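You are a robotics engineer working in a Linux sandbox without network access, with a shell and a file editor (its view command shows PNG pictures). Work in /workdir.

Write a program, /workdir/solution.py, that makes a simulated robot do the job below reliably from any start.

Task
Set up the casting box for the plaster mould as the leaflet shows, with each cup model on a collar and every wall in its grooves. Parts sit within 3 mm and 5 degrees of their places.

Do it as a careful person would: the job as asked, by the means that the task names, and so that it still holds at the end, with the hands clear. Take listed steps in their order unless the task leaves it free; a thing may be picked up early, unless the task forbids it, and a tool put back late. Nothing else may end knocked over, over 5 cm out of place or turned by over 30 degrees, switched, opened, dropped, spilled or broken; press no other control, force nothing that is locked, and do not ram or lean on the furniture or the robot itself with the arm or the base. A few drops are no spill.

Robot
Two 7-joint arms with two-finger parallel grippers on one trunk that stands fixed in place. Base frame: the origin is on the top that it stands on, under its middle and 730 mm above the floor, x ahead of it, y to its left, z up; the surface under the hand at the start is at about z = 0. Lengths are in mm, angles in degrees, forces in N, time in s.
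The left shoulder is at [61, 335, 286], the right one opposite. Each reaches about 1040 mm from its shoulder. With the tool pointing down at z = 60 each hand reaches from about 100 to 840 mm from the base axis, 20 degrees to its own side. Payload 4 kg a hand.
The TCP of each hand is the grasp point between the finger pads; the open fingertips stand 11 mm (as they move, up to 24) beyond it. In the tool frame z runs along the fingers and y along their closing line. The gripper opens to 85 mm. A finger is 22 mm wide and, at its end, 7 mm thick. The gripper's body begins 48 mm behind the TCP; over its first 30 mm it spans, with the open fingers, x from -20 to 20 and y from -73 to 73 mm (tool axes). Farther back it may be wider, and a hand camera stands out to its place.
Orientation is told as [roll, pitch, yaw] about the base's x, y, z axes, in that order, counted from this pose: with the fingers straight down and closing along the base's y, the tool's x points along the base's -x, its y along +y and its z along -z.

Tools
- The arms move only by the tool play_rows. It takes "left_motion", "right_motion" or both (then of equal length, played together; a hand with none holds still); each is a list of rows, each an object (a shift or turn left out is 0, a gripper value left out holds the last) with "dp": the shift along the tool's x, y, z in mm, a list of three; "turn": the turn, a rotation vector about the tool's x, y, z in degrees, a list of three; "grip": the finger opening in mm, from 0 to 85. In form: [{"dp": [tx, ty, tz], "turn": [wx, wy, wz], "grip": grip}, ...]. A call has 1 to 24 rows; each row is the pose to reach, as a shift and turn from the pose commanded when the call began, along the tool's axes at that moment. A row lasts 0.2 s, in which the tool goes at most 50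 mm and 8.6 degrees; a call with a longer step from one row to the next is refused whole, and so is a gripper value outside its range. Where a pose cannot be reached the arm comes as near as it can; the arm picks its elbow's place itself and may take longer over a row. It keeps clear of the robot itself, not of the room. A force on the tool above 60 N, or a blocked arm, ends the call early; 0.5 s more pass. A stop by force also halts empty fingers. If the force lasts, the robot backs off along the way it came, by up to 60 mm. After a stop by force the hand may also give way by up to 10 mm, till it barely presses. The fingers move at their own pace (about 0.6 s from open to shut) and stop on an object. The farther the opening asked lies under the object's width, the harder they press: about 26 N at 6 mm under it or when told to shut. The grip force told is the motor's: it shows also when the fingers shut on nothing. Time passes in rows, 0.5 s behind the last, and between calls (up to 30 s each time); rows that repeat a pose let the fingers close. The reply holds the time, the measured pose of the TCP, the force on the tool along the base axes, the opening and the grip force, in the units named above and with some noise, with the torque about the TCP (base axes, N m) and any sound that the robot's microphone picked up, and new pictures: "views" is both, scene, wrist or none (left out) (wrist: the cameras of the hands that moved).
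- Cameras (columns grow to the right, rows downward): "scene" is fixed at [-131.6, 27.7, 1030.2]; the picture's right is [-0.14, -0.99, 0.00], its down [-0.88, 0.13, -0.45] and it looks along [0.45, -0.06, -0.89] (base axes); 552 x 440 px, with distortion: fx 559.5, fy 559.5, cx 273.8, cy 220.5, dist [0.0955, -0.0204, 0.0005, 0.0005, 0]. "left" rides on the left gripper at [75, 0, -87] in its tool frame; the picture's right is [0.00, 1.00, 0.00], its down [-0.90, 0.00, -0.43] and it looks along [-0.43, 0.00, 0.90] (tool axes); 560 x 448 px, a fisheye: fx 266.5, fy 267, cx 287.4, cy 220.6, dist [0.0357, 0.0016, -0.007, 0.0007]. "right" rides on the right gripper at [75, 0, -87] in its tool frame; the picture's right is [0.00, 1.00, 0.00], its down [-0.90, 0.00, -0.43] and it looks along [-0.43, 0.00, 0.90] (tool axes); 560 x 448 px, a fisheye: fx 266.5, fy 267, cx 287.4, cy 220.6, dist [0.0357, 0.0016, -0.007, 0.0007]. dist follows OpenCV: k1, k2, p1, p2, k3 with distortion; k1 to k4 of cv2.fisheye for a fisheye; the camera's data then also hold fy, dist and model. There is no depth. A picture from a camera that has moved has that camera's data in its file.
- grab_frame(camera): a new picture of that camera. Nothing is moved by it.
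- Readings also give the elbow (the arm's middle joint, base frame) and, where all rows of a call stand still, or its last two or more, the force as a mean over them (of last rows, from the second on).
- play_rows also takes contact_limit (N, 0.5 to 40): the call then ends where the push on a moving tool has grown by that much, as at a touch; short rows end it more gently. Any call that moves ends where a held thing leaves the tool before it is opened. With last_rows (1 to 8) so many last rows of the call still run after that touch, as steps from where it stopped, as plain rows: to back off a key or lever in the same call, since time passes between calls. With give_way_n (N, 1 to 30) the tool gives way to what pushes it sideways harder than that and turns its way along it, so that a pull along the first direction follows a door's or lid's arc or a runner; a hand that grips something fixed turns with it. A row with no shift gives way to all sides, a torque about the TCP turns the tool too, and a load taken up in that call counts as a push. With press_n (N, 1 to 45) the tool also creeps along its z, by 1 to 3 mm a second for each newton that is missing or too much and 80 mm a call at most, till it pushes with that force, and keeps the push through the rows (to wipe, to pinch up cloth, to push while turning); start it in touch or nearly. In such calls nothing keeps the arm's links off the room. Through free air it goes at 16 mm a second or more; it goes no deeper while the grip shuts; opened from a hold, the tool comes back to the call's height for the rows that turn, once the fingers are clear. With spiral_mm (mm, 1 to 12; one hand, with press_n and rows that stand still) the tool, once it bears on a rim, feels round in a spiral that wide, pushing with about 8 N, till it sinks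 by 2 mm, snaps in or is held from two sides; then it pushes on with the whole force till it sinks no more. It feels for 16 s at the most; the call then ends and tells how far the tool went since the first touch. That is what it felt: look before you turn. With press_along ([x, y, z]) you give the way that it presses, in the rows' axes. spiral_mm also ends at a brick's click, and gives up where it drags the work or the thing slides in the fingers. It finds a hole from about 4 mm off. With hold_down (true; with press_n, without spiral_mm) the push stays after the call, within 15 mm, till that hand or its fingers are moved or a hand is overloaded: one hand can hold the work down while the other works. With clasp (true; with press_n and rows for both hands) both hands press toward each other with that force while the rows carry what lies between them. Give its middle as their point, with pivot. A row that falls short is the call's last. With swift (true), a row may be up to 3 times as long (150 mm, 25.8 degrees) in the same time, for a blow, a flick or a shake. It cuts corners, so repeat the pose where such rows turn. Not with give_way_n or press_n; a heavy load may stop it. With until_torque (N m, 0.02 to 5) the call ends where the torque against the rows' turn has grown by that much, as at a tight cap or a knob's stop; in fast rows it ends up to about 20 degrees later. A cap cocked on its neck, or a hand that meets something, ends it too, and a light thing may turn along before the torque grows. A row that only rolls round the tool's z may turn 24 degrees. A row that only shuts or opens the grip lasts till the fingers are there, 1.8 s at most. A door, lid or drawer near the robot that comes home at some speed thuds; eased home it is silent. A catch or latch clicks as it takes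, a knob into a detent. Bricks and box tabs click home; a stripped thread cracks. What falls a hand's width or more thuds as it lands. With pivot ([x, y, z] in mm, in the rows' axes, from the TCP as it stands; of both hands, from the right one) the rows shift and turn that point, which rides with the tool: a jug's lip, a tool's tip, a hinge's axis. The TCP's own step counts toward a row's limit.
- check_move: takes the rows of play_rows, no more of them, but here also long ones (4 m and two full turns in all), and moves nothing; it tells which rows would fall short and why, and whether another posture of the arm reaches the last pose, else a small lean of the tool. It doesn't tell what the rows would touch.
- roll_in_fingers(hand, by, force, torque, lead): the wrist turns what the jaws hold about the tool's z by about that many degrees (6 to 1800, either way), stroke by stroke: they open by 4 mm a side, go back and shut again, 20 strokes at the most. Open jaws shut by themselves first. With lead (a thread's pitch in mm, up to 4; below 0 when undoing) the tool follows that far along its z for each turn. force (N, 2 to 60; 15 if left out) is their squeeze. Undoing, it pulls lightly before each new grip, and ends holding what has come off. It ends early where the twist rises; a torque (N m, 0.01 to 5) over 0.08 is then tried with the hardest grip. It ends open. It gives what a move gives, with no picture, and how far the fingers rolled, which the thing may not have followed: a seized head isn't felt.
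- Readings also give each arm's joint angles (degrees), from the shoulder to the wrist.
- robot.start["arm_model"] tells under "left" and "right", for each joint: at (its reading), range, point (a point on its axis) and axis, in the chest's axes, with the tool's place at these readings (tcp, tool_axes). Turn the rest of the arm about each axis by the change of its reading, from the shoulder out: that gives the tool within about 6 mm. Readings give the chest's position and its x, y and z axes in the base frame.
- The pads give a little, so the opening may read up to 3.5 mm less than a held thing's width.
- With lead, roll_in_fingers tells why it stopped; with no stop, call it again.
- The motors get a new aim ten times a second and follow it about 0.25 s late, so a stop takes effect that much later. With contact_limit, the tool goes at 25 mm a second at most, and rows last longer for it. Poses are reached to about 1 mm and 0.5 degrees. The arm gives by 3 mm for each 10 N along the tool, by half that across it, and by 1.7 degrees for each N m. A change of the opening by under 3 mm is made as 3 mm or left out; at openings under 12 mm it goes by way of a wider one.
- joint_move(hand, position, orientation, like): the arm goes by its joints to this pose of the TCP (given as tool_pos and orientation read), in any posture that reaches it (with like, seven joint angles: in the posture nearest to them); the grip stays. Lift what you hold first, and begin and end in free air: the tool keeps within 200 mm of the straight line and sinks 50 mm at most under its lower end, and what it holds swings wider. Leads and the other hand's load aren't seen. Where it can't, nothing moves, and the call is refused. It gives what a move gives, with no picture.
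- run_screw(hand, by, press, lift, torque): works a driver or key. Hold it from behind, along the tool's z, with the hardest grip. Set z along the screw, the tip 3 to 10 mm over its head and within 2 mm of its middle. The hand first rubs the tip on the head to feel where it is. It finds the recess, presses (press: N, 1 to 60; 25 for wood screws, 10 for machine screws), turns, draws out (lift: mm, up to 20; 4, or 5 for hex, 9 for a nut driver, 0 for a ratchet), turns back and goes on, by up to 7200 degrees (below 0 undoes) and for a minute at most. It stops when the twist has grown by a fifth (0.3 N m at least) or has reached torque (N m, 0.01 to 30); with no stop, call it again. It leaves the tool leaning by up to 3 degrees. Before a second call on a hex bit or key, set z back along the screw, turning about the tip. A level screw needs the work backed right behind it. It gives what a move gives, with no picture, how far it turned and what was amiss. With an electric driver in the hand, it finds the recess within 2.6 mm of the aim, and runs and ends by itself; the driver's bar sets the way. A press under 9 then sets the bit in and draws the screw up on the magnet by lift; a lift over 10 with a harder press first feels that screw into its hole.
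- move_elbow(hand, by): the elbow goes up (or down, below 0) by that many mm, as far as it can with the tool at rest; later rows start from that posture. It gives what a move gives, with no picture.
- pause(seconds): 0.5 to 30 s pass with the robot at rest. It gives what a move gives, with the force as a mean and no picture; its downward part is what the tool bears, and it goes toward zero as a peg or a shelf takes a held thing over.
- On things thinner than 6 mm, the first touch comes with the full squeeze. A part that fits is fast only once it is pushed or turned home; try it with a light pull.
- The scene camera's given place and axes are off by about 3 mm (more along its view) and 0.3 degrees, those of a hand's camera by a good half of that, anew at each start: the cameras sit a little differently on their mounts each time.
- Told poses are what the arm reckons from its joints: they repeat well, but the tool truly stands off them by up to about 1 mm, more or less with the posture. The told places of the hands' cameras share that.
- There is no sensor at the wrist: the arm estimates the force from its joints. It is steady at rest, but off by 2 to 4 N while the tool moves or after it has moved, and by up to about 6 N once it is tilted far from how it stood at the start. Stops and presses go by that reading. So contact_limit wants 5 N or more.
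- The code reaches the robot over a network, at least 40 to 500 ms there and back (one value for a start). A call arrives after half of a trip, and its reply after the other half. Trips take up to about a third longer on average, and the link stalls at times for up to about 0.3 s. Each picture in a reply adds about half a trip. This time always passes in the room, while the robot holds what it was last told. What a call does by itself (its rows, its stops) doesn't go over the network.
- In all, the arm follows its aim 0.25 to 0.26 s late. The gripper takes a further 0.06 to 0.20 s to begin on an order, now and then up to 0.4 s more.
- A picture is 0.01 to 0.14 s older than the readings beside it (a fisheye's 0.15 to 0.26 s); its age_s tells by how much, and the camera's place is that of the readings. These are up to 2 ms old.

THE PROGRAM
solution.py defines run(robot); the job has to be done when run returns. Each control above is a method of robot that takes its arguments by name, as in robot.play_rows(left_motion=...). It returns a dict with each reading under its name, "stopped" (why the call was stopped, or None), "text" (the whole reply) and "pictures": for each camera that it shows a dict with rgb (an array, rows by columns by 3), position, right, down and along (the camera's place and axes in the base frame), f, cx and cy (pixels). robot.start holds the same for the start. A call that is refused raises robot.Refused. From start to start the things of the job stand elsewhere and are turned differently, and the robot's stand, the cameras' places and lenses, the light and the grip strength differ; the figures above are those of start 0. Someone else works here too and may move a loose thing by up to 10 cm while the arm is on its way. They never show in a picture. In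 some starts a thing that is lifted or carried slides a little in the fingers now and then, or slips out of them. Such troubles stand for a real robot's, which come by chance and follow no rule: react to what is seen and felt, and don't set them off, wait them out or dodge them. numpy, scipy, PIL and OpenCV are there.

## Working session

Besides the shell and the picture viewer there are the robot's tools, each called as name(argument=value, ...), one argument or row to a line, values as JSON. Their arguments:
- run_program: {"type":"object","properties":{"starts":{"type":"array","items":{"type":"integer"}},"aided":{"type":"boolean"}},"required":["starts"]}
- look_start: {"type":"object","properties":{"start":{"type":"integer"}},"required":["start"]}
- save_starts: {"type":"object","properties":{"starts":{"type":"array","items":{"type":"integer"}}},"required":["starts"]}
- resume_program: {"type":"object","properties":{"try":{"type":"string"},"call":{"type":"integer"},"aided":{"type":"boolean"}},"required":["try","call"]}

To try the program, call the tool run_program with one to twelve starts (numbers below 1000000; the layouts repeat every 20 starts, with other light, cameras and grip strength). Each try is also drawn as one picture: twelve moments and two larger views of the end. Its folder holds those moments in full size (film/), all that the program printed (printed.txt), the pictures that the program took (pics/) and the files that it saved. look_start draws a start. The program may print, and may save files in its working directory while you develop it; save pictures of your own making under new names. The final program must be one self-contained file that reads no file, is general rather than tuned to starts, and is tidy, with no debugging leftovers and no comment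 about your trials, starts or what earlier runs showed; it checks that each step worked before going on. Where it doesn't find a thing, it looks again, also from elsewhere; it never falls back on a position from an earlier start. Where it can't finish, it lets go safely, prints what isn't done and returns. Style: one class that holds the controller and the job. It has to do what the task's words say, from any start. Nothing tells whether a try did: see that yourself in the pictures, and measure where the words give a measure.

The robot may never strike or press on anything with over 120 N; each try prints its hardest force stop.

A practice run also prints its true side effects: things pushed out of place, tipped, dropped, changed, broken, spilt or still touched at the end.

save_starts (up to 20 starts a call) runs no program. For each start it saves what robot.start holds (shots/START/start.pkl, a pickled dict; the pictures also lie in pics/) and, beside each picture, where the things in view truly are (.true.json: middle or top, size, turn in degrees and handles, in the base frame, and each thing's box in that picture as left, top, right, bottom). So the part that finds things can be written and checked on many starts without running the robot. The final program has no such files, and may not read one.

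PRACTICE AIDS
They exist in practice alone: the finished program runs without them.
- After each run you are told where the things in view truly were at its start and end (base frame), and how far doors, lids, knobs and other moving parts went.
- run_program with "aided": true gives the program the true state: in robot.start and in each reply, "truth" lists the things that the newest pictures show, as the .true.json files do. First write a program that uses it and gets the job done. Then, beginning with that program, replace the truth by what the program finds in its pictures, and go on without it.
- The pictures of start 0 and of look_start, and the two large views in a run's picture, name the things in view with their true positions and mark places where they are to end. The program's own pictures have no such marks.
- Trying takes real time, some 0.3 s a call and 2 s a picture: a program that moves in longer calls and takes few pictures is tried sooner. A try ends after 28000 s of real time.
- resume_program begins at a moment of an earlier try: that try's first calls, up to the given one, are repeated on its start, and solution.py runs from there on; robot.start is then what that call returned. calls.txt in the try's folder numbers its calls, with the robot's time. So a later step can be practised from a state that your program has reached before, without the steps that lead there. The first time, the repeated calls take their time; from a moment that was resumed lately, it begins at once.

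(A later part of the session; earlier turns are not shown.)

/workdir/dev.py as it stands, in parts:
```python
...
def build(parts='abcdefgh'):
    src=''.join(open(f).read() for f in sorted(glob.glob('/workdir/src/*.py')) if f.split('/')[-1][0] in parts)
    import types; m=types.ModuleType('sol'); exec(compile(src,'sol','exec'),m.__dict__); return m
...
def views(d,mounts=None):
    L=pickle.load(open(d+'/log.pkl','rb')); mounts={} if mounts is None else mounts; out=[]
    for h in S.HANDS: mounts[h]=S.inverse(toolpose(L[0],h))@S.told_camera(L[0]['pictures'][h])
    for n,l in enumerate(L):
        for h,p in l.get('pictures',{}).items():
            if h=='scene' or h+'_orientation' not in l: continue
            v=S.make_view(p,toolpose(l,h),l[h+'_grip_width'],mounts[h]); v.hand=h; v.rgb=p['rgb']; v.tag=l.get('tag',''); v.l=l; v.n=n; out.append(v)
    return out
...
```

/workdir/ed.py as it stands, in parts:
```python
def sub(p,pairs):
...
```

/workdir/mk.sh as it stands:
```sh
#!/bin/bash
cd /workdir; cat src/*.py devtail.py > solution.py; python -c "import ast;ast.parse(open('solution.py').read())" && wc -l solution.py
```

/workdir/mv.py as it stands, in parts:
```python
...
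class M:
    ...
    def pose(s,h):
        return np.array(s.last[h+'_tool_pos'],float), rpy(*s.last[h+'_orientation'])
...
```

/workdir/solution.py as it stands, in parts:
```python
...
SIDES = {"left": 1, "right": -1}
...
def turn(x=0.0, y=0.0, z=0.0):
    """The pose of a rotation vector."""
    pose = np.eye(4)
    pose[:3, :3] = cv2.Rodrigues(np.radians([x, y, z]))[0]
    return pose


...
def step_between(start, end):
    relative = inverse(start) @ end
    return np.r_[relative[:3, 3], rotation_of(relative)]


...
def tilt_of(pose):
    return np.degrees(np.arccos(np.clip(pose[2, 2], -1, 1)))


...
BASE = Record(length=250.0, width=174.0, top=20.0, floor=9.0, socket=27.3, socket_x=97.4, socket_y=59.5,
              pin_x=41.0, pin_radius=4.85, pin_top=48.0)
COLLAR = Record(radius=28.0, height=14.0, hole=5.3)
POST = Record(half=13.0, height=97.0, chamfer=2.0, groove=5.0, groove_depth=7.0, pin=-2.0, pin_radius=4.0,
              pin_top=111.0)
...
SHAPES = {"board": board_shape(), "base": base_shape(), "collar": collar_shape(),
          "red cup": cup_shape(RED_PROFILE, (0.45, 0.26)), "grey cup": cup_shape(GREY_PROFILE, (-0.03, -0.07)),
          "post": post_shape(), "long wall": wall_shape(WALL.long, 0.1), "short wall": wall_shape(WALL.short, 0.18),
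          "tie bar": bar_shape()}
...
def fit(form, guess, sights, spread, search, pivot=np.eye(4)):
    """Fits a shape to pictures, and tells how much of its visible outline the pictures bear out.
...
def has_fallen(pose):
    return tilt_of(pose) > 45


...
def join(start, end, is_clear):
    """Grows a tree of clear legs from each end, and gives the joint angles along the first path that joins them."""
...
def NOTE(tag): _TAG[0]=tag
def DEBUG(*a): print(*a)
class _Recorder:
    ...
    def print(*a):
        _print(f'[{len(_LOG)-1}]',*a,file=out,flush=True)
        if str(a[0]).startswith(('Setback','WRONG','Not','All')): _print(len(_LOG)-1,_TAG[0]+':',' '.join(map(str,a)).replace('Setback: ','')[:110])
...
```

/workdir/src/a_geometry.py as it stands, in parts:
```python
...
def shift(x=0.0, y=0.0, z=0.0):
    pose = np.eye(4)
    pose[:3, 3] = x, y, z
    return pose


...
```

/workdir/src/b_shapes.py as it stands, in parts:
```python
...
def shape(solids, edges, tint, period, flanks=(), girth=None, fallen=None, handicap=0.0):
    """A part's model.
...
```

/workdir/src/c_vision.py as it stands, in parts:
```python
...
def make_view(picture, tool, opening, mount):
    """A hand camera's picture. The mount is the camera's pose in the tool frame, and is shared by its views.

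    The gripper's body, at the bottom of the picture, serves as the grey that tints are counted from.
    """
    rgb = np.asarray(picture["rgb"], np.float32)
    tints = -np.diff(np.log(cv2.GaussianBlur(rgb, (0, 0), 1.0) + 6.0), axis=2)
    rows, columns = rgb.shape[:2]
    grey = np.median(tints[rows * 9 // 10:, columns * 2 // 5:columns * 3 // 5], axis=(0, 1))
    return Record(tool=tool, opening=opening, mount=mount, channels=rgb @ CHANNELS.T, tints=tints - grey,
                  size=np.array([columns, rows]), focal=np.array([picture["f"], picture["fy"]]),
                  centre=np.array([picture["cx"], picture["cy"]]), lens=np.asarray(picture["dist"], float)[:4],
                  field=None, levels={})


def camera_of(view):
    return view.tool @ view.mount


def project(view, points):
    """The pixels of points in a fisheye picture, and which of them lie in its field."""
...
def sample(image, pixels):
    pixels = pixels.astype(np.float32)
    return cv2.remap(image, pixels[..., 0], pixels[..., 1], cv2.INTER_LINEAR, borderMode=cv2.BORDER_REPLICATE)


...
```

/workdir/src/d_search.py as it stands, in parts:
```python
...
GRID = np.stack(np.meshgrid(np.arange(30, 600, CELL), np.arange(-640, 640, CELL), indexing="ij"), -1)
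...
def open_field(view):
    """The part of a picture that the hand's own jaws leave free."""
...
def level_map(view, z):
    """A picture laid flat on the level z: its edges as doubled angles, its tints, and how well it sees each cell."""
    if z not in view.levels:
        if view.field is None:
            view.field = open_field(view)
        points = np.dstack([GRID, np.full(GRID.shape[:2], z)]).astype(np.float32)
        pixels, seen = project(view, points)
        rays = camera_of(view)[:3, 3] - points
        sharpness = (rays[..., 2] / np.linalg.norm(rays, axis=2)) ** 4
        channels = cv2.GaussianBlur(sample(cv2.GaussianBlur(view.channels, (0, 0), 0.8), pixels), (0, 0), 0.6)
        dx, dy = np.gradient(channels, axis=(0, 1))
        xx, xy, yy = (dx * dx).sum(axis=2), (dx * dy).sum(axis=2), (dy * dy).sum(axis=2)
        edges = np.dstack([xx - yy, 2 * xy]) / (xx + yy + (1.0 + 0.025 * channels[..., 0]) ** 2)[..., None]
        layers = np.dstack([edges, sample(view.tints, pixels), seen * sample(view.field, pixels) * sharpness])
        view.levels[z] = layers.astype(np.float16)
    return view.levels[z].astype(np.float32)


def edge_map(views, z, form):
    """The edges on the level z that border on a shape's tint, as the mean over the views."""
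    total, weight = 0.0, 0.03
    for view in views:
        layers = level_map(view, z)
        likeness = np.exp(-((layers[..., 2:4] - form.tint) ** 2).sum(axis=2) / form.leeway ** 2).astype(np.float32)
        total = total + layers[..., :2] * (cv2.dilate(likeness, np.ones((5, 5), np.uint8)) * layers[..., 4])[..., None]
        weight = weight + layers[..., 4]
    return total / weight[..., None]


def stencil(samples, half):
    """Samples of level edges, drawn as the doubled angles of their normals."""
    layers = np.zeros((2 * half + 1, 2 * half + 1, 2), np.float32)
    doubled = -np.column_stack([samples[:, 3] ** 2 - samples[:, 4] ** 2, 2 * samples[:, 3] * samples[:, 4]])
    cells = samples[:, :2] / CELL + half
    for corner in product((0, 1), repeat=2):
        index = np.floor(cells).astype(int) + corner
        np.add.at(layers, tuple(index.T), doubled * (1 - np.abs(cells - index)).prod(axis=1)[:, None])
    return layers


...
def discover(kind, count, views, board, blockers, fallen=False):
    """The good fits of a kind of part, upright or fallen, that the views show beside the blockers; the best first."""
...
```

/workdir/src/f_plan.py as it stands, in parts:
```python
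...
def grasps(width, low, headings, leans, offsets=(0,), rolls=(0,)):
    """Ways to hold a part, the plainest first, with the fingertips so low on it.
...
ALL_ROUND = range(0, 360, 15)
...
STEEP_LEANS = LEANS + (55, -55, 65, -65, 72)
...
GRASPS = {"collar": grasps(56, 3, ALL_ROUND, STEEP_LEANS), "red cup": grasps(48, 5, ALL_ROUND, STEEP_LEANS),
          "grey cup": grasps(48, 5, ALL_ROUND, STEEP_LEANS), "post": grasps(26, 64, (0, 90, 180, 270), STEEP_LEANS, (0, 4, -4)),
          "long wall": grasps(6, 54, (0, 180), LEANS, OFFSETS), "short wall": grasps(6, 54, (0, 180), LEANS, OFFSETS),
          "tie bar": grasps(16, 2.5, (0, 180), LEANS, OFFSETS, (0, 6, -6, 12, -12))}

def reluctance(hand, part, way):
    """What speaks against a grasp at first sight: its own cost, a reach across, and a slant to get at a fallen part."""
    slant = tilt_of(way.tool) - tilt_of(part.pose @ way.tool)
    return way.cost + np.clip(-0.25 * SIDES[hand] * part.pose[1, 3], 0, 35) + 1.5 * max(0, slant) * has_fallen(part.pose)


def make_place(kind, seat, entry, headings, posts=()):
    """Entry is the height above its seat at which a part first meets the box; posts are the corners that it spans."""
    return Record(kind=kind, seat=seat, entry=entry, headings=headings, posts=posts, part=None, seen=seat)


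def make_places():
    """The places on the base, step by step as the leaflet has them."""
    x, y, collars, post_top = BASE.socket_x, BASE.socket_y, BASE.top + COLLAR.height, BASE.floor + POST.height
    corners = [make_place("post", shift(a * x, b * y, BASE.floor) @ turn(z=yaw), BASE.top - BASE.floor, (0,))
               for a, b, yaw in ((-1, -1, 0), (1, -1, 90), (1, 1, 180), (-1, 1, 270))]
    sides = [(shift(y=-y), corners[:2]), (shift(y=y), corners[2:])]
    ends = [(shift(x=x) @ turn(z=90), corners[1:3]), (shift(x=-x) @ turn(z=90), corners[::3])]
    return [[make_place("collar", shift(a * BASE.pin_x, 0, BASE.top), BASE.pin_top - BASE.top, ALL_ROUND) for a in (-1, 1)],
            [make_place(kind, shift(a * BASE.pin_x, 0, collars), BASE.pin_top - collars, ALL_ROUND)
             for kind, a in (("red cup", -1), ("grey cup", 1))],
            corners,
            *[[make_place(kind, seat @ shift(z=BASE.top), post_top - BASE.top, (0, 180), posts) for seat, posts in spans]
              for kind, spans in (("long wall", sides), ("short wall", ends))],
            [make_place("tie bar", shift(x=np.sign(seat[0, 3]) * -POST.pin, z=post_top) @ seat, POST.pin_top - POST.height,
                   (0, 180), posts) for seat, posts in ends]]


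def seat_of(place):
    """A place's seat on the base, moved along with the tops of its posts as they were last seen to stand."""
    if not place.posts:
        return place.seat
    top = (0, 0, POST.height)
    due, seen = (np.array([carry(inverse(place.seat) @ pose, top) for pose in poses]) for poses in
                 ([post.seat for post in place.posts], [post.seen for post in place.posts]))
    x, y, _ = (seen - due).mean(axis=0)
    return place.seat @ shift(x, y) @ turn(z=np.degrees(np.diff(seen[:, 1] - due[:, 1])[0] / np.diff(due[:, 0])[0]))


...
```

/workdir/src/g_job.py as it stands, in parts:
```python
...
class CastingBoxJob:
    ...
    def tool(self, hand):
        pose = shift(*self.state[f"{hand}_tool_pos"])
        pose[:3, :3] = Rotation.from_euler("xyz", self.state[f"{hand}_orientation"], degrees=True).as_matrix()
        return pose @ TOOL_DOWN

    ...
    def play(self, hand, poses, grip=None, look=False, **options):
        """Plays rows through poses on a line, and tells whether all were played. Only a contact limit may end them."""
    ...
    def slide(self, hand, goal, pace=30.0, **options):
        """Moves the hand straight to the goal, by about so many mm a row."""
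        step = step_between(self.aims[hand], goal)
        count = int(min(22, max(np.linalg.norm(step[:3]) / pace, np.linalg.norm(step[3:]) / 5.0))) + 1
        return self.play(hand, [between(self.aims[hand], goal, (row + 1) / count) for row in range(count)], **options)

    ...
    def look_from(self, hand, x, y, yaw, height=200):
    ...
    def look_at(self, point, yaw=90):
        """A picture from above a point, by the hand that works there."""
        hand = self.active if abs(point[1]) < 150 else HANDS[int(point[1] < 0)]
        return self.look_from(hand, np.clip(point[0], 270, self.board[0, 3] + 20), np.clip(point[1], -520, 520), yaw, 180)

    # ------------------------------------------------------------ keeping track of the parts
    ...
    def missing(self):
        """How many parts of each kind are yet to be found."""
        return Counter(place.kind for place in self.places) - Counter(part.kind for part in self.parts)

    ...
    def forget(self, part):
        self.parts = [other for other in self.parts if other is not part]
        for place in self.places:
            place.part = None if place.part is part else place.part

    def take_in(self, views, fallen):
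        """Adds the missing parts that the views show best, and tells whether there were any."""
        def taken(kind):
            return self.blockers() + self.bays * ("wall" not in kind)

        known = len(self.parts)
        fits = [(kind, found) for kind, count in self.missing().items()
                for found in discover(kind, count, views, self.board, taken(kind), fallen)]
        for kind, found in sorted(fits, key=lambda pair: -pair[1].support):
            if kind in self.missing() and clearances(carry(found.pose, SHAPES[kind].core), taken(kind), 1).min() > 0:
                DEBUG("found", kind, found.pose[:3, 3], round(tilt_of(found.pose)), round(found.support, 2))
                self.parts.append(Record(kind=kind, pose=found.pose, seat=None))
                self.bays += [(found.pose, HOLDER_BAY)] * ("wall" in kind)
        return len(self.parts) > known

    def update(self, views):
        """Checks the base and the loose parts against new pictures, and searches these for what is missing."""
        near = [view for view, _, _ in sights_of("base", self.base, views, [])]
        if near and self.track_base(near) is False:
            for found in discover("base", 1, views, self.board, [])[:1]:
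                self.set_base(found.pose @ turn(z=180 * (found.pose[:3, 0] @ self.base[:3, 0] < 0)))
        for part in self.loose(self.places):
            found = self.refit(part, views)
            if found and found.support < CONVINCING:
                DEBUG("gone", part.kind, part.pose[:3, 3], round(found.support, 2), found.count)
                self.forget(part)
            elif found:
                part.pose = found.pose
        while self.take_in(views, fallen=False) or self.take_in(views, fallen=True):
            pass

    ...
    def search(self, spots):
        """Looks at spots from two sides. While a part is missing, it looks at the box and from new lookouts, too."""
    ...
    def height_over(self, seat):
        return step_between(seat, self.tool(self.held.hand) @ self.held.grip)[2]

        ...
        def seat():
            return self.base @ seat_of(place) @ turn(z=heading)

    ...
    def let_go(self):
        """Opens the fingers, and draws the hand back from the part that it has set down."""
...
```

```bash
cd /workdir && sed -n 341,670p src/g_job.py
```

```text
        strain = max(0.4 * max(0, abs(angles[6]) - 130) + 2 * max(0, angles[3] - 134) + 0.3 * abs(angles[2]) +
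                     max(0, 40 - angles[3]) for angles in postures)
        repeats = sum(hand == other and (np.abs(step_between(pose, tried)) < 20).all() for other, tried in self.tried)
        return 1.5 * (14 - gaps).sum() + strain + 15 * repeats

    def best_seat(self, hand, kind, grip, places, limit=np.inf):
        """The least effort, the place and the heading for a part that sits in the tool by this grip."""
        best, load = (np.inf, None, None), carry(grip, SHAPES[kind].skin)
        for place in places:
            for heading in place.headings:
                if place.kind == kind and best[0] > 2:
                    pose = self.base @ seat_of(place) @ turn(z=heading) @ inverse(grip)
                    effort = self.effort(hand, pose, GRASPS[kind].width + 10, load, min(limit, best[0]), False)
                    best = (effort, place, heading) if effort < best[0] else best
        return best

    def plan(self, parts, places):
        """Chooses one of the parts for these places, the hand and the grasp; None if none will do."""
        options = [(reluctance(hand, part, way) + 10 * (hand in self.parked), part, hand, way) for part in parts
                   for way in GRASPS[part.kind].ways for hand in HANDS]
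        best, seats = Record(cost=np.inf), {}
        for cost, part, hand, way in sorted(options, key=lambda option: option[0]):
            key = (part.kind, hand, way.style)
            if cost + seats.get(key, 0) < best.cost - 3:
                cost += self.effort(hand, part.pose @ way.tool, GRASPS[part.kind].width + 16,
                                    carry(way.grip, SHAPES[part.kind].skin), best.cost - cost, True)
                if cost < best.cost - 3:
                    if key not in seats:
                        seats[key] = self.best_seat(hand, part.kind, way.grip, places)[0]
                    if cost + seats[key] < best.cost:
                        best = Record(cost=cost + seats[key], part=part, hand=hand, way=way)
        return best if best.cost < np.inf else None

    # ------------------------------------------------------------ one part

    def check_surroundings(self, view, spot):
        """Makes sure that the loose parts round a spot still stand where they did."""
        for part in self.loose(self.places):
            if np.linalg.norm(part.pose[:3, 3] - spot) < 220:
                found = self.refit(part, [view], 3)
                if found and found.count > 60 and found.support < DOUBTFUL:
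                    DEBUG("other", part.kind, part.pose[:3, 3], round(found.support, 2), found.count)
                    raise RuntimeError(f"a {part.kind} is not where it was")

    def check_part(self, part, views):
        """Fits the part to the newest picture and then to all of them, and makes sure that it hasn't moved."""
        before = part.pose
        for some, search in ((views[-1:], 8), (views, 3)):
            found = self.refit(part, some, search)
            DEBUG("part", *([step_between(part.pose, found.pose), round(found.support, 2), found.count] if found else []))
            if found and found.support > DOUBTFUL:
                part.pose = aligned(part.kind, found.pose, before)
            elif found or some is views:
                raise RuntimeError(f"the {part.kind} is not where it was")
        step = step_between(before, part.pose)
        if np.linalg.norm(step[:3]) > 6 or np.linalg.norm(step[3:]) > 8:
            raise RuntimeError(f"the {part.kind} has moved")

    def pick(self, plan):
        hand, part, grasp, width = plan.hand, plan.part, plan.way.tool, GRASPS[plan.part.kind].width
        NOTE("approach " + part.kind)
        self.take_turn(hand)
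        self.tried.append((hand, part.pose @ grasp))
        above, *onward = self.stations(part.pose @ grasp, width + 16, carry(plan.way.grip, SHAPES[part.kind].skin))
        self.travel(hand, above, onward)
        self.rehearse(hand, onward, width + 16)
        views = [self.look(hand)]
        self.check_surroundings(views[0], part.pose[:3, 3])
        self.slide(hand, part.pose @ grasp @ shift(z=-STANDOFF), grip=width + 16, look=True)
        views.append(self.view(hand))
        self.check_part(part, views)
        self.slide(hand, part.pose @ grasp @ shift(z=5 - STANDOFF), 3)
        if not self.slide(hand, part.pose @ grasp, 5, contact_limit=10, look=True):
            raise RuntimeError(f"the fingers met something at the {part.kind}")
        views.append(self.view(hand))
        self.check_part(part, views)
        if np.linalg.norm(step_between(self.tool(hand), part.pose @ grasp)[:3]) > 1.5:
            self.slide(hand, part.pose @ grasp, 3)
        grip = inverse(self.tool(hand)) @ part.pose
        NOTE("grip " + part.kind)
        self.slide(hand, self.aims[hand], grip=width - 12)
        DEBUG("grip", step_between(inverse(grasp), grip), self.opening(hand))
        if not self.is_holding(hand, part.kind):
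            self.slide(hand, self.aims[hand], grip=width + 16)
            raise RuntimeError(f"the fingers missed the {part.kind}")
        self.forget(part)
        self.held = Record(kind=part.kind, hand=hand, grip=squared(grip, plan.way.grip), pads=plan.way.pads,
                           origin=part.pose)
        self.slide(hand, shift(z=25) @ self.aims[hand], 8)
        self.rise(hand)

    def track_held(self, view):
        """Fits the held part to the picture, since it may slide and tip between the pads.

        A wall shows its edge alone, so its grip is changed only where it has plainly moved.
        """
        held, sights = self.held, [sight(view, self.blockers(), view.tool)]
        near, *others = (fit(SHAPES[held.kind], held.grip @ shift(z=-slid), sights, spread, (3, 0, 6, 0, 0, 0), held.pads)
                         for slid in (0, 10, 20, 30, -10) for spread in ((2, 0.5, 4, 0.1, 0.5, 0.1), (3, 1, 6, 3, 5, 0.1)))
        far, is_wall = max(others, key=lambda found: found.support), "wall" in held.kind
        found = far if far.support > near.support + (0.2 if is_wall else 0.1) else near
        DEBUG("held", step_between(held.grip @ held.pads, found.pose @ held.pads), round(near.support, 2), round(far.support, 2))
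        if found.support > CONVINCING and (found is far or not is_wall):
            held.grip = found.pose

    def height_over(self, seat):
        return step_between(seat, self.tool(self.held.hand) @ self.held.grip)[2]

    def lower(self, seat, entry):
        """Lowers the held part along the axis of a seat, and tells whether it got there.

        Where a chamfer pushes the hand aside, the way down goes on from there.
        """
        held, height = self.held, entry + 4
        start = seat @ shift(z=height) @ inverse(held.grip)
        self.slide(held.hand, shift(*8 * seat[:3, 2]) @ start, 3)
        self.slide(held.hand, start, 3)
        for _ in range(3):
            drops = [*np.arange(1.5, min(7.5, height), 1.5),
                     *np.linspace(min(7.5, height), height + 1.5, int(min(17, height / 2.5)) + 2)]
            before = step_between(seat, self.tool(held.hand) @ held.grip)
            free = self.play(held.hand, [shift(*-drop * seat[:3, 2]) @ start for drop in drops], contact_limit=8)
            DEBUG("lower", before, step_between(seat, self.tool(held.hand) @ held.grip), free, self.state[f"{held.hand}_wrist_force"])
            if not 2.0 < self.height_over(seat) < min(height, entry) - 1.0:
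                break
            start, height = shift(*(self.tool(held.hand) - start)[:3, 3]) @ start, self.height_over(seat)
        if self.height_over(seat) > 2.0:
            self.track_held(self.look(held.hand))
        return self.height_over(seat) < (UNSEEN_SLIDE if "wall" in held.kind else 2.5)

    def insert(self, places):
        """Sets the held part into the best of the places."""
        held = self.held
        hand = held.hand
        NOTE("carry " + held.kind)
        self.track_held(self.look(hand))
        _, place, heading = self.best_seat(hand, held.kind, held.grip, places)
        if place is None:
            raise RuntimeError(f"the {held.kind} can't be set in as it is held")

        def seat():
            return self.base @ seat_of(place) @ turn(z=heading)

        def hover():
            return seat() @ shift(z=place.entry + HOVER) @ inverse(held.grip)

        onward = self.stations(seat() @ inverse(held.grip), self.opening(hand) + 10, self.body(hand))[2::-1]
        self.travel(hand, self.raised(hover(), self.body(hand)), onward)
        self.rehearse(hand, onward, self.opening(hand))
        self.track_held(self.look(hand))
        aside = 0.0
        for steps in (0, 1, -1, 2, -2):
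            NOTE("hover " + held.kind)
            self.slide(hand, hover(), look=True)
            view = self.view(hand)
            self.track_held(view)
            hidden = solids_of(held.kind, view.tool @ held.grip)
            if not self.track_base([view], hidden):
                raise RuntimeError("the base is not where it was")
            for post in place.posts:
                self.inspect(post, [(view, self.base)], hidden)
            NOTE("lower " + held.kind)
            if self.lower(seat() @ shift(*steps * aside * held.pads[:3, 0]), place.entry):
                return self.release(place, heading)
            tipped = step_between(seat() @ held.pads, self.tool(hand) @ held.grip @ held.pads)[4]
            aside = aside or np.copysign(2.5 if "wall" in held.kind else 1.0, tipped)
            climb = place.entry + HOVER - self.height_over(seat())
            self.slide(hand, shift(*climb * seat()[:3, 2]) @ self.aims[hand], 8)
        raise RuntimeError(f"the {held.kind} doesn't go home")

    def let_go(self):
        """Opens the fingers, and draws the hand back from the part that it has set down."""
        held, hand = self.held, self.held.hand
        part, self.held = Record(kind=held.kind, pose=self.tool(hand) @ held.grip, seat=None), None
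        self.parts.append(part)
        self.slide(hand, self.aims[hand], grip=GRASPS[held.kind].width + 10)
        self.slide(hand, self.aims[hand] @ shift(z=-STANDOFF), 15)
        return part

    def release(self, place, heading):
        NOTE("release " + place.kind)
        hand, part = self.held.hand, self.let_go()
        place.part, part.seat = part, seat_of(place) @ turn(z=heading)
        part.pose = self.base @ part.seat
        self.slide(hand, self.aims[hand], grip=85, look=True)
        view = self.view(hand)
        if not self.track_base([view]) or self.inspect(place, [(view, self.base)]) != "home":
            self.check_box()

    def put_back(self):
        NOTE("put back")
        held = self.held
        goal = held.origin @ inverse(held.grip)
        if np.linalg.norm((goal - self.aims[held.hand])[:2, 3]) > 10 or self.aims[held.hand][2, 3] > goal[2, 3] + 35:
            self.travel(held.hand, self.raised(goal, self.body(held.hand)), [goal])
            self.slide(held.hand, shift(z=35) @ goal)
        self.slide(held.hand, shift(z=-3) @ goal, 2.5, contact_limit=8)
        self.forget(self.let_go())

    def set_down(self):
        """Lowers the held part where it is, until it bears on something, and lets go of it."""
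        hand = self.held.hand
        lowest = carry(self.aims[hand], self.body(hand))[:, 2].min()
        self.slide(hand, shift(z=-lowest) @ self.aims[hand], 4, contact_limit=8)
        self.let_go()

    def regrip(self, kind):
        """Picks up a part that can't be set in from where it lies, so that it is put back upright on a clear spot."""
        spots = [] if "wall" in kind else clear_spots(self.board, self.blockers() + self.bays)
        stands = [make_place(kind, inverse(self.base) @ spot, 0, range(0, 360, 45)) for spot in spots]
        plan = self.plan(self.loose(stands), stands)
        if plan is None:
            raise RuntimeError(f"no {kind} is to be had")
        self.pick(plan)
        self.track_held(self.look(plan.hand))
        _, stand, heading = self.best_seat(plan.hand, kind, self.held.grip, stands)
        if stand:
            self.held.origin = self.base @ stand.seat @ turn(z=heading)
        raise RuntimeError(f"the {kind} has to be gripped anew")

    def inspect(self, place, looks, hidden=()):
        """What (view, pose of the base) pairs show of a place: that it is hidden, empty, or its part askew or home."""
        sights = [sight(view, self.blockers(place.part) + list(hidden), base) for view, base in looks]
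        found = fit(SHAPES[place.kind], place.seat, sights, (2, 2, 1, 0.5, 0.5, 2),
                    (2, 2, 12 * (len(looks) > 1), 0, 0, 0))
        DEBUG("seat", place.kind, step_between(place.seat, found.pose), round(found.support, 2), found.count)
        if found.count < 40:
            return "hidden"
        if found.support < DOUBTFUL or not (place.part or found.support > CONVINCING and
                                            has_tint(place.kind, found.pose, sights)):
            return "empty"
        place.seen = found.pose
        distance, angle = misfit(place, found.pose)
        return "home" if distance < 4 and angle < 5 else "askew"

    def check_box(self):
        """Looks at the box from two sides, and takes note of which parts are in their places."""
        NOTE("check")
        looks = []
        for yaw in (90, -90):
            view = self.look_at(self.base[:3, 3], yaw)
            if not self.track_base([view]):
                raise RuntimeError("the base is not where it was")
            looks.append((view, self.base))
        for place in [place for place in self.places if place.part] + self.open_places():
            if place.part or place.kind in self.missing():
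                state = self.inspect(place, looks)
                if state == "home" and not place.part:
                    place.part = Record(kind=place.kind, pose=self.base @ place.seat, seat=place.seat)
                    self.parts.append(place.part)
                elif state in ("empty", "askew") and place.part:
                    DEBUG("WRONG", place.kind, state)
                    self.forget(place.part)
                if state == "askew":
                    self.parts.append(Record(kind=place.kind, pose=self.base @ place.seen, seat=None))

    # ------------------------------------------------------------ the whole job

    def open_places(self):
        """The open places of the first step that isn't done."""
        return next(filter(None, ([place for place in step if place.part is None] for step in self.steps)), [])

    def next_places(self):
        """The places to choose from. Posts go in from the side where the board bears the base."""
        places = self.open_places()
        if places[0].kind == "post":
            return [min(places, key=lambda place: board_edge(self.board, (self.base @ place.seat)[:2, 3])[0])]
        return places

    def build(self):
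        if self.base is None:
            self.survey()
        while step := self.open_places():
            places = self.next_places()
            plan = self.plan([part for part in self.loose(places) if not has_fallen(part.pose)], places)
            if plan is None:
                self.regrip(places[0].kind)
            DEBUG(plan.part.kind, plan.hand, plan.part.pose[:3, 3], plan.way.style, round(180 - tilt_of(plan.part.pose @ plan.way.tool)), "cost", round(plan.cost), self.state["time"])
            self.pick(plan)
            self.insert(places)
            if all(place.part for place in step):
                self.check_box()

    def free_hand(self):
        """Puts back what the hand holds, or else draws the empty hand back from where it works."""
        if self.held:
            self.put_back()
        elif self.aims[self.active][2, 3] < SAFE_HEIGHT:
            self.slide(self.active, self.aims[self.active] @ shift(z=-30), 10)

    def recover(self):
        """Frees the hand, and looks anew at where it was."""
        NOTE("recover")
        spots = [self.held.origin[:3, 3]] if self.held else []
        spots.append(self.aims[self.active][:3, 3])
        self.free_hand()
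        if self.base is not None:
            self.search(spots)
        elif self.board is None:
            for hand in HANDS:
                self.slide(hand, shift(x=-15) @ self.aims[hand] @ turn(z=15))

    def attempt(self, action, *arguments):
        try:
            action(*arguments)
            return True
        except (RuntimeError, self.robot.Refused) as error:
            print(f"Setback: {error}.")
            return False

    def run(self):
        setbacks, done = Counter(), self.attempt(self.build)
        while not done and max(setbacks.values(), default=0) < MOST_SETBACKS:
            setbacks[sum(place.part is None for place in self.places)] += 1
            done = self.attempt(self.recover) and self.attempt(self.build)
        if not self.attempt(self.free_hand) and self.held:
            self.attempt(self.set_down)
        for hand in HANDS * (self.board is not None):
            self.attempt(self.park, hand)
        left = [place.kind for place in self.places if place.part is None]
        print("All parts are in their places." if done else f"Not done: {', '.join(left) or 'the last check'}.")


def run(robot):
    CastingBoxJob(robot).run()
```

```bash
cd /workdir && cp -r src src_bak_029 && cat ed.py && python - <<'EOF'
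from ed import sub
sub('g_job.py', [
('''    def take_in(self, views, fallen):
        """Adds the missing parts that the views show best, and tells whether there were any."""
''', '''    def take_in(self, views):
        """Adds the missing parts that the views show best, and tells whether there were any.

        Once the hands have been at work, a part may also lie on its side.
        """
'''),
('''        fits = [(kind, found) for kind, count in self.missing().items()
                for found in discover(kind, count, views, self.board, taken(kind), fallen)]
''', '''        fits = [(kind, found) for kind, count in self.missing().items() for fallen in {False, bool(self.tried)}
                for found in discover(kind, count, views, self.board, taken(kind), fallen)]
'''),
('''        while self.take_in(views, fallen=False) or self.take_in(views, fallen=True):
''', '''        while self.take_in(views):
'''),
('''        self.slide(held.hand, shift(z=-3) @ goal, 2.5, contact_limit=8)
        self.forget(self.let_go())
''', '''        for _ in range(3):
            self.slide(held.hand, shift(z=-3) @ goal, 2.5, contact_limit=8)
            if self.height_over(held.origin) < 5:
                break
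        self.forget(self.let_go())
'''),
])
EOF
awk 'length>120{print FILENAME": "FNR": "length}' src/*.py; python -m pyflakes --version; python -m flake8 --version; python -m pycodestyle --version
```

```text
def sub(p,pairs):
    p='/workdir/src/'+p; s=open(p).read()
    for a,b in pairs:
        if isinstance(a,tuple):
            i=s.index(a[0]); j=s.index(a[1],i) if a[1] else len(s); s=s[:i]+b+s[j:]
        else:
            assert a in s,a
            s=s.replace(a,b)
    open(p,'w').write(s)
src/f_plan.py: 27: 128
src/f_plan.py: 35: 121
src/f_plan.py: 50: 124
src/f_plan.py: 54: 121
src/f_plan.py: 56: 123
src/g_job.py: 213: 122
src/g_job.py: 393: 122
src/g_job.py: 441: 122
src/g_job.py: 442: 123
src/g_job.py: 445: 129
src/g_job.py: 466: 134
src/g_job.py: 624: 183
python3.13: No module named pyflakes
python3.13: No module named flake8
python3.13: No module named pycodestyle
```

```bash
cd /workdir && python - <<'EOF'
from ed import sub
sub('g_job.py', [
('''            if self.height_over(held.origin) < 5:
''', '''            if self.tool(held.hand)[2, 3] < goal[2, 3] + 5:
'''),
('''        return self.look_from(hand, np.clip(point[0], 270, self.board[0, 3] + 20), np.clip(point[1], -520, 520), yaw, 180)
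''', '''        x, y = np.clip(point[:2], (270, -520), (self.board[0, 3] + 20, 520))
        return self.look_from(hand, x, y, yaw, 180)
'''),
('''        near, *others = (fit(SHAPES[held.kind], held.grip @ shift(z=-slid), sights, spread, (3, 0, 6, 0, 0, 0), held.pads)
                         for slid in (0, 10, 20, 30, -10) for spread in ((2, 0.5, 4, 0.1, 0.5, 0.1), (3, 1, 6, 3, 5, 0.1)))
''', '''        guesses = product((0, 10, 20, 30, -10), ((2, 0.5, 4, 0.1, 0.5, 0.1), (3, 1, 6, 3, 5, 0.1)))
        near, *others = (fit(SHAPES[held.kind], held.grip @ shift(z=-slid), sights, spread, (3, 0, 6, 0, 0, 0),
                             held.pads) for slid, spread in guesses)
'''),
('''            before = step_between(seat, self.tool(held.hand) @ held.grip)
            free = self.play(held.hand, [shift(*-drop * seat[:3, 2]) @ start for drop in drops], contact_limit=8)
            DEBUG("lower", before, step_between(seat, self.tool(held.hand) @ held.grip), free, self.state[f"{held.hand}_wrist_force"])
''', '''            self.play(held.hand, [shift(*-drop * seat[:3, 2]) @ start for drop in drops], contact_limit=8)
            DEBUG("lower", step_between(seat, self.tool(held.hand) @ held.grip), self.state["stopped"], self.state[f"{held.hand}_wrist_force"])
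'''),
])
sub('f_plan.py', [
('''          "grey cup": grasps(48, 5, ALL_ROUND, STEEP_LEANS), "post": grasps(26, 64, (0, 90, 180, 270), STEEP_LEANS, (0, 4, -4)),
''', '''          "grey cup": grasps(48, 5, ALL_ROUND, STEEP_LEANS),
          "post": grasps(26, 64, (0, 90, 180, 270), STEEP_LEANS, (0, 4, -4)),
'''),
('''    slant = tilt_of(way.tool) - tilt_of(part.pose @ way.tool)
    return way.cost + np.clip(-0.25 * SIDES[hand] * part.pose[1, 3], 0, 35) + 1.5 * max(0, slant) * has_fallen(part.pose)
''', '''    across = np.clip(-0.25 * SIDES[hand] * part.pose[1, 3], 0, 35)
    slant = max(0, tilt_of(way.tool) - tilt_of(part.pose @ way.tool))
    return way.cost + across + 1.5 * slant * has_fallen(part.pose)
'''),
(('''    sides = [(shift(y=-y), corners[:2])''', '''def seat_of'''), '''    sides = [(shift(y=-y), corners[:2]), (shift(y=y), corners[2:])]
    ends = [(shift(x=x) @ turn(z=90), corners[1:3]), (shift(x=-x) @ turn(z=90), corners[::3])]
    pins = [shift(a * BASE.pin_x) for a in (-1, 1)]
    collars = [make_place("collar", pin @ shift(z=BASE.top), BASE.pin_top - BASE.top, ALL_ROUND) for pin in pins]
    cups = [make_place(kind, pin @ shift(z=collar_top), BASE.pin_top - collar_top, ALL_ROUND)
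            for kind, pin in zip(("red cup", "grey cup"), pins)]
    walls = [[make_place(kind, seat @ shift(z=BASE.top), post_top - BASE.top, (0, 180), posts) for seat, posts in spans]
             for kind, spans in (("long wall", sides), ("short wall", ends))]
    bars = [make_place("tie bar", shift(np.sign(seat[0, 3]) * -POST.pin, 0, post_top) @ seat,
                       POST.pin_top - POST.height, (0, 180), posts) for seat, posts in ends]
    return [collars, cups, corners, *walls, bars]


'''),
('''    x, y, collars, post_top = BASE.socket_x, BASE.socket_y, BASE.top + COLLAR.height, BASE.floor + POST.height
''', '''    x, y, collar_top, post_top = BASE.socket_x, BASE.socket_y, BASE.top + COLLAR.height, BASE.floor + POST.height
'''),
])
EOF
cat > final.py <<'EOF'
"""Builds the final solution.py from src/*.py, without the development lines, and checks it."""
import ast, glob, re, sys, tokenize, io, collections
text = "".join(open(p).read() for p in sorted(glob.glob('/workdir/src/*.py')))
lines = [l for l in text.split("\n") if not re.match(r"\s*(NOTE|DEBUG)\(", l)]
text = "\n".join(lines)
text = re.sub(r"\n+(# -{20,} [^\n]*\n)", lambda m: "\n\n\n" + m.group(1), text)
tree = ast.parse(text)
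assert "DEBUG" not in text and "NOTE" not in text
for i, l in enumerate(text.split("\n"), 1):
    if len(l) > 120 or l != l.rstrip(): print("long/trailing", i, len(l))
names = collections.Counter(t.string for t in tokenize.generate_tokens(io.StringIO(text).readline) if t.type == tokenize.NAME)
print("used once:", [n for n, c in names.items() if c == 1 and (re.search(rf"^(def |class )?{n}\b", text, re.M) or f"def {n}(" in text)])
for f in ast.walk(tree):
    if isinstance(f, ast.FunctionDef):
        stored = {n.id for n in ast.walk(f) if isinstance(n, ast.Name) and isinstance(n.ctx, ast.Store)} | {a.arg for a in f.args.args}
        loaded = {n.id for n in ast.walk(f) if isinstance(n, ast.Name) and isinstance(n.ctx, ast.Load)}
        if stored - loaded - {"_", "self"}: print("unused in", f.name, stored - loaded - {"_", "self"})
open(sys.argv[1] if len(sys.argv) > 1 else '/workdir/solution.py', 'w').write(text)
print(len(text.split("\n")), "lines")
EOF
python final.py /workdir/view/final_try.py; python - <<'EOF'
import sys, numpy as np, glob
def load(d):
    g={'DEBUG':lambda *a:None,'NOTE':lambda *a:None}
    exec("".join(open(p).read() for p in sorted(glob.glob(f'/workdir/{d}/*.py'))), g); return g
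a,b=load('src'),load('src_bak_029')
for sa,sb in zip(a['make_places'](),b['make_places']()):
    for pa,pb in zip(sa,sb):
        assert pa.kind==pb.kind and np.allclose(pa.seat,pb.seat) and pa.entry==pb.entry and list(pa.headings)==list(pb.headings) and all(np.allclose(x.seat,y.seat) for x,y in zip(pa.posts,pb.posts))
print('places same')
EOF
./mk.sh
```

```text
used once: ['UP', 'class', '__init__']
1615 lines
places same
1666 solution.py
```

```bash
cd /workdir && sed -i '/^UP = np.array/d' src/a_geometry.py && python final.py /workdir/view/final_try.py && ./mk.sh && grep -c probe solution.py; df -h . | tail -1; free -m | head -2
```

```text
used once: ['class', '__init__']
1614 lines
1665 solution.py
0
/dev/vda        252G  9.7G   72G  12% /
               total        used        free      shared  buff/cache   available
Mem:            3984         345        3363          13         509        3639
```

run_program(
  starts=[80,85,86,88,89,91,92,94,95,96,97,99],
)

```text
start 80: the program ran to its end; ended at 907 s after 348 calls; force stops 0; side effects: none; picture: runs/030_start80/film.png
truly, at the start (base frame, mm): casting base middle [248.0, -34.0, 35.0], turned -6.0 degrees; model collar middle [281.0, -218.0, 19.0], turned 13.0 degrees; cup model middle [283.0, -420.0, 38.0], turned -70.0 degrees; model collar middle [155.0, -293.0, 7.0], turned -102.0 degrees; cup model middle [350.0, -405.0, 32.0], turned -90.0 degrees; corner post middle [350.0, -230.0, 68.0], turned -98.0 degrees; corner post middle [350.0, -315.0, 68.0], turned -93.0 degrees; corner post middle [435.0, -230.0, 68.0], turned 2.0 degrees; corner post middle [435.0, -315.0, 68.0], turned 7.0 degrees; long wall middle [435.0, 255.0, 66.0], turned -90.0 degrees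; long wall middle [375.0, 255.0, 66.0], turned -90.0 degrees; short wall middle [315.0, 255.0, 66.0], turned -90.0 degrees; short wall middle [255.0, 255.0, 66.0], turned -90.0 degrees; tie bar middle [465.0, 75.0, 19.0], turned -92.0 degrees; tie bar middle [492.0, -130.0, 19.0], turned -83.0 degrees; wall holder middle [345.0, 255.0, 28.0], turned -90.0 degrees
truly, at the end (base frame, mm): casting base middle [248.0, -34.0, 35.0], turned -6.0 degrees; model collar middle [289.0, -38.0, 38.0], turned -38.0 degrees; cup model middle [207.0, -30.0, 69.0], turned 13.0 degrees; model collar middle [207.0, -29.0, 37.0], turned -93.0 degrees; cup model middle [288.0, -38.0, 65.0], turned -1.0 degrees; corner post middle [351.0, 15.0, 77.0], turned 174.0 degrees; corner post middle [338.0, -104.0, 76.0], turned 84.0 degrees; corner post middle [143.0, -83.0, 73.0], turned -6.0 degrees; corner post middle [156.0, 36.0, 74.0], turned -96.0 degrees; long wall middle [253.0, 26.0, 73.0], turned 174.0 degrees; long wall middle [240.0, -94.0, 73.0], turned 174.0 degrees; short wall middle [344.0, -44.0, 74.0], turned -96.0 degrees; short wall middle [150.0, -23.0, 71.0], turned -96.0 degrees; tie bar middle [345.0, -45.0, 124.0], turned 84.0 degrees; tie bar middle [147.0, -23.0, 121.0], turned -96.0 degrees; blue t-shirt middle [328.0, -626.0, 32.0], its own corners (two of the hem, then the upper outer ends) [[249.0, -630.0, 1.0], [321.0, -622.0, 1.0], [377.0, -724.0, 1.0], [273.0, -549.0, 1.0]], the middle of its top edge [412.0, -648.0, 5.0], 20% lying open
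348 check: All parts are in their places.
real 1446 cpu 203 calls 349 pics 126

start 85: the simulator could not run this start; take another

start 86: the simulator could not run this start; take another

start 88: the simulator could not run this start; take another

start 89: the simulator could not run this start; take another

start 91: the simulator could not run this start; take another

start 92: the simulator could not run this start; take another

start 94: the simulator could not run this start; take another

start 95: the simulator could not run this start; take another

start 96: the simulator could not run this start; take another

start 97: the simulator could not run this start; take another

start 99: the simulator could not run this start; take another
```

```bash
cd /workdir; ls -d runs/030*; for d in runs/030_start85 runs/030_start99; do ls -la $d 2>/dev/null; tail -5 $d/printed.txt $d/log.txt $d/calls.txt 2>/dev/null | cut -c1-200; done; free -m | head -2; dmesg 2>/dev/null | tail -5; ps aux --sort=-rss | head -5 | cut -c1-200
```

```text
runs/030_start80
runs/030_start85
runs/030_start86
runs/030_start88
runs/030_start89
runs/030_start91
runs/030_start92
runs/030_start94
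runs/030_start95
runs/030_start96
runs/030_start97
runs/030_start99
total 104
drwxr-xr-x  4 agent agent  4096 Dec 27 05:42 .
drwxr-xr-x 66 agent agent  4096 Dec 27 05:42 ..
drwxr-xr-x  2 agent agent  4096 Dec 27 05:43 .link
-rw-r--r--  1 agent agent   210 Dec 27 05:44 log.txt
drwxr-xr-x  2 agent agent  4096 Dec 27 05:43 pics
-rw-r--r--  1 agent agent     0 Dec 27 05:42 printed.txt
-rw-r--r--  1 agent agent 85196 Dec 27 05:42 solution.py
total 104
drwxr-xr-x  4 agent agent  4096 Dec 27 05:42 .
drwxr-xr-x 66 agent agent  4096 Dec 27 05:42 ..
drwxr-xr-x  2 agent agent  4096 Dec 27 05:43 .link
-rw-r--r--  1 agent agent   210 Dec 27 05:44 log.txt
drwxr-xr-x  2 agent agent  4096 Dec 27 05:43 pics
-rw-r--r--  1 agent agent     0 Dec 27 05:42 printed.txt
-rw-r--r--  1 agent agent 85196 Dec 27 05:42 solution.py
               total        used        free      shared  buff/cache   available
Mem:            3984         340        3568          13         298        3644
USER       PID %CPU %MEM    VSZ   RSS TTY      STAT START   TIME COMMAND
root         1  0.5  0.3  66196 13932 ?        S<Ll Dec26   2:22 /process_api --firecracker-init --addr 0.0.0.0:2024 --max-ws-buffer-size 32768 --block-local-connections --log-vsock-port 5002 --contro
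agent    23221  0.0  0.1   7112  4224 ?        R    06:07   0:00 ps aux --sort=-rss
agent    23223  0.0  0.0   7696  3380 ?        S    06:07   0:00 cut -c1-200
```

View /workdir/runs/030_start80/film.png

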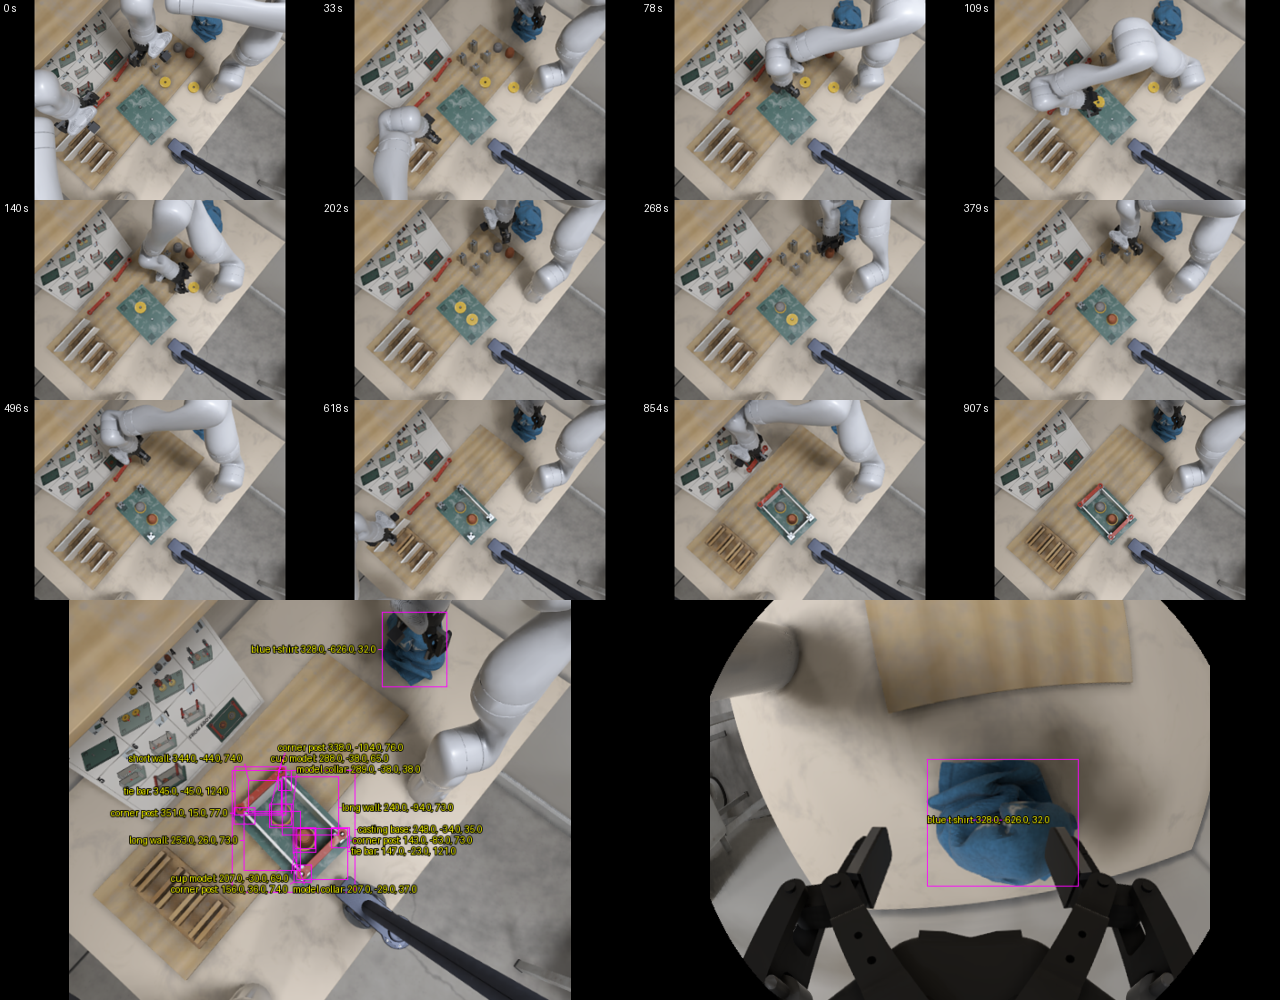

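```bash
cd /workdir && for d in runs/030_start*; do echo "$d: $(wc -l < $d/log.txt) log lines, $(ls $d/pics | wc -l) pics files, last $(ls -t --full-time -l $d/pics | sed -n 2p | awk '{print $7}')"; done; cat runs/030_start85/log.txt; cat replay.py | head -40; cat t29.py | head -50
```

```text
runs/030_start80: 279 log lines, 252 pics files, last 00:00:00.000000000
runs/030_start85: 3 log lines, 28 pics files, last 00:00:00.000000000
runs/030_start86: 3 log lines, 28 pics files, last 00:00:00.000000000
runs/030_start88: 3 log lines, 28 pics files, last 00:00:00.000000000
runs/030_start89: 3 log lines, 28 pics files, last 00:00:00.000000000
runs/030_start91: 3 log lines, 28 pics files, last 00:00:00.000000000
runs/030_start92: 3 log lines, 28 pics files, last 00:00:00.000000000
runs/030_start94: 3 log lines, 28 pics files, last 00:00:00.000000000
runs/030_start95: 3 log lines, 28 pics files, last 00:00:00.000000000
runs/030_start96: 3 log lines, 28 pics files, last 00:00:00.000000000
runs/030_start97: 3 log lines, 28 pics files, last 00:00:00.000000000
runs/030_start99: 3 log lines, 28 pics files, last 00:00:00.000000000
[26] stains -0.3592026612410943 -0.32142121779421967
[26] board [359.85  15.32  -0.5 ] 89.84424629321725 base [303.5   56.47   9.49] 102.47095139855348
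[26] base [ 0.04  0.1   0.95 -0.13  0.07  0.04] 0.74 1791
from dev import *
import types,time
S.NOTE=lambda t:None
class End(BaseException): pass
class Fake:
    class Refused(Exception): pass
    def __init__(s,L,upto): s.L=L; s.start=L[0]; s.i=0; s.upto=upto
    def __getattr__(s,name):
        def call(**kw):
            s.i+=1
            if s.i>=min(len(s.L),s.upto+1): raise End()
            l=s.L[s.i]
            if l['call'][0]!=name: print('MISMATCH at',s.i,name,l['call'][0]); raise End()
            if 'refused' in l: raise s.Refused(l['refused'])
            return l
        return call
def replay(d,upto=10**6,quiet=True):
    L=pickle.load(open(glob.glob(f'runs/{d}')[0]+'/log.pkl','rb')); R=Fake(L,upto); J=S.CastingBoxJob(R)
    S.print=S.DEBUG=(lambda *a:None) if quiet else (lambda *a:print(f'[{R.i}]',*a))
    try: J.run()
    except End: pass
    except RuntimeError as e: print('ERR',R.i,e)
    return J,L
# the whole survey's update on cached views against the truth
from dev import *
from sim import world
import time
for f in sorted(glob.glob('cache/*.pkl'))[::-1][int(sys.argv[1])::2]:
    sv,board,base=pickle.load(open(f,'rb')); i=int(f.split('start')[1][:-4])%20
    W=world(i); J=world(i); J.parts=[]; J.bays=[]; J.board=board; J.base=base; log=[]; S.DEBUG=lambda *a: log.append(a) if a[0]=='found' else None
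    fl=[]; _d=S.discover
    def disc(kind,*a):
        r=_d(kind,*a)
        for x in r:
            if min(np.linalg.norm(x.pose[:2,3]-p.pose[:2,3]) for p in W.parts if p.kind==kind)>7: fl.append((round(float(x.support),2),kind,x.pose[:2,3].round().tolist()))
        return r
    S.discover=disc; t=time.time(); J.update(sv); S.discover=_d
    bad=[(p.kind,p.pose[:3,3].round().tolist()) for p in J.parts if min(np.linalg.norm(q.pose[:2,3]-p.pose[:2,3]) for q in W.parts if q.kind==p.kind)>7]
    print(f[6:-4],round(time.time()-t),dict(J.missing()),'BAD' if bad else '',bad or '','weakest',min((float(a[4]),a[1]) for a in log),'false',sorted(fl)[::-1][:2],flush=True)
```

```bash
cd /workdir && python - <<'EOF'
from ed import sub
sub('c_vision.py', [
('''                  centre=np.array([picture["cx"], picture["cy"]]), lens=np.asarray(picture["dist"], float)[:4],
                  field=None, levels={})
''', '''                  centre=np.array([picture["cx"], picture["cy"]]), lens=np.asarray(picture["dist"], float)[:4],
                  field=None)
'''),
('''    for view in views:
        view.levels.clear()
''', ''),
])
sub('d_search.py', [
(('''    if z not in view.levels:''', '''def stencil('''), '''    if view.field is None:
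        view.field = open_field(view)
    points = np.dstack([GRID, np.full(GRID.shape[:2], z)])
    pixels, seen = project(view, points)
    rays = camera_of(view)[:3, 3] - points
    sharpness = (rays[..., 2] / np.linalg.norm(rays, axis=2)) ** 4
    channels = cv2.GaussianBlur(sample(cv2.GaussianBlur(view.channels, (0, 0), 0.8), pixels), (0, 0), 0.6)
    dx, dy = np.gradient(channels, axis=(0, 1))
    xx, xy, yy = (dx * dx).sum(axis=2), (dx * dy).sum(axis=2), (dy * dy).sum(axis=2)
    edges = np.dstack([xx - yy, 2 * xy]) / (xx + yy + (1.0 + 0.025 * channels[..., 0]) ** 2)[..., None]
    return edges, sample(view.tints, pixels), (seen * sample(view.field, pixels) * sharpness).astype(np.float32)


def edge_map(views, z, form):
    """The edges on the level z that border on a shape's tint, as the mean over the views."""
    total, weight = 0.0, 0.03
    for view in views:
        edges, tints, clarity = level_map(view, z)
        likeness = np.exp(-((tints - form.tint) ** 2).sum(axis=2) / form.leeway ** 2).astype(np.float32)
        total = total + edges * (cv2.dilate(likeness, np.ones((5, 5), np.uint8)) * clarity)[..., None]
        weight = weight + clarity
    return total / weight[..., None]


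'''),
])
EOF
python final.py view/final_try.py; python t32.py
```

```text
used once: ['class', '__init__']
1609 lines
bare 12
libs 78
log 92
module 108 110
call 3 122 159 3
call 26 206 206 63
call 27 206 206 63
call 39 207 206 66
end 207 206 66
```

```bash
cd /workdir && ./mk.sh
```

```text
1660 solution.py
```

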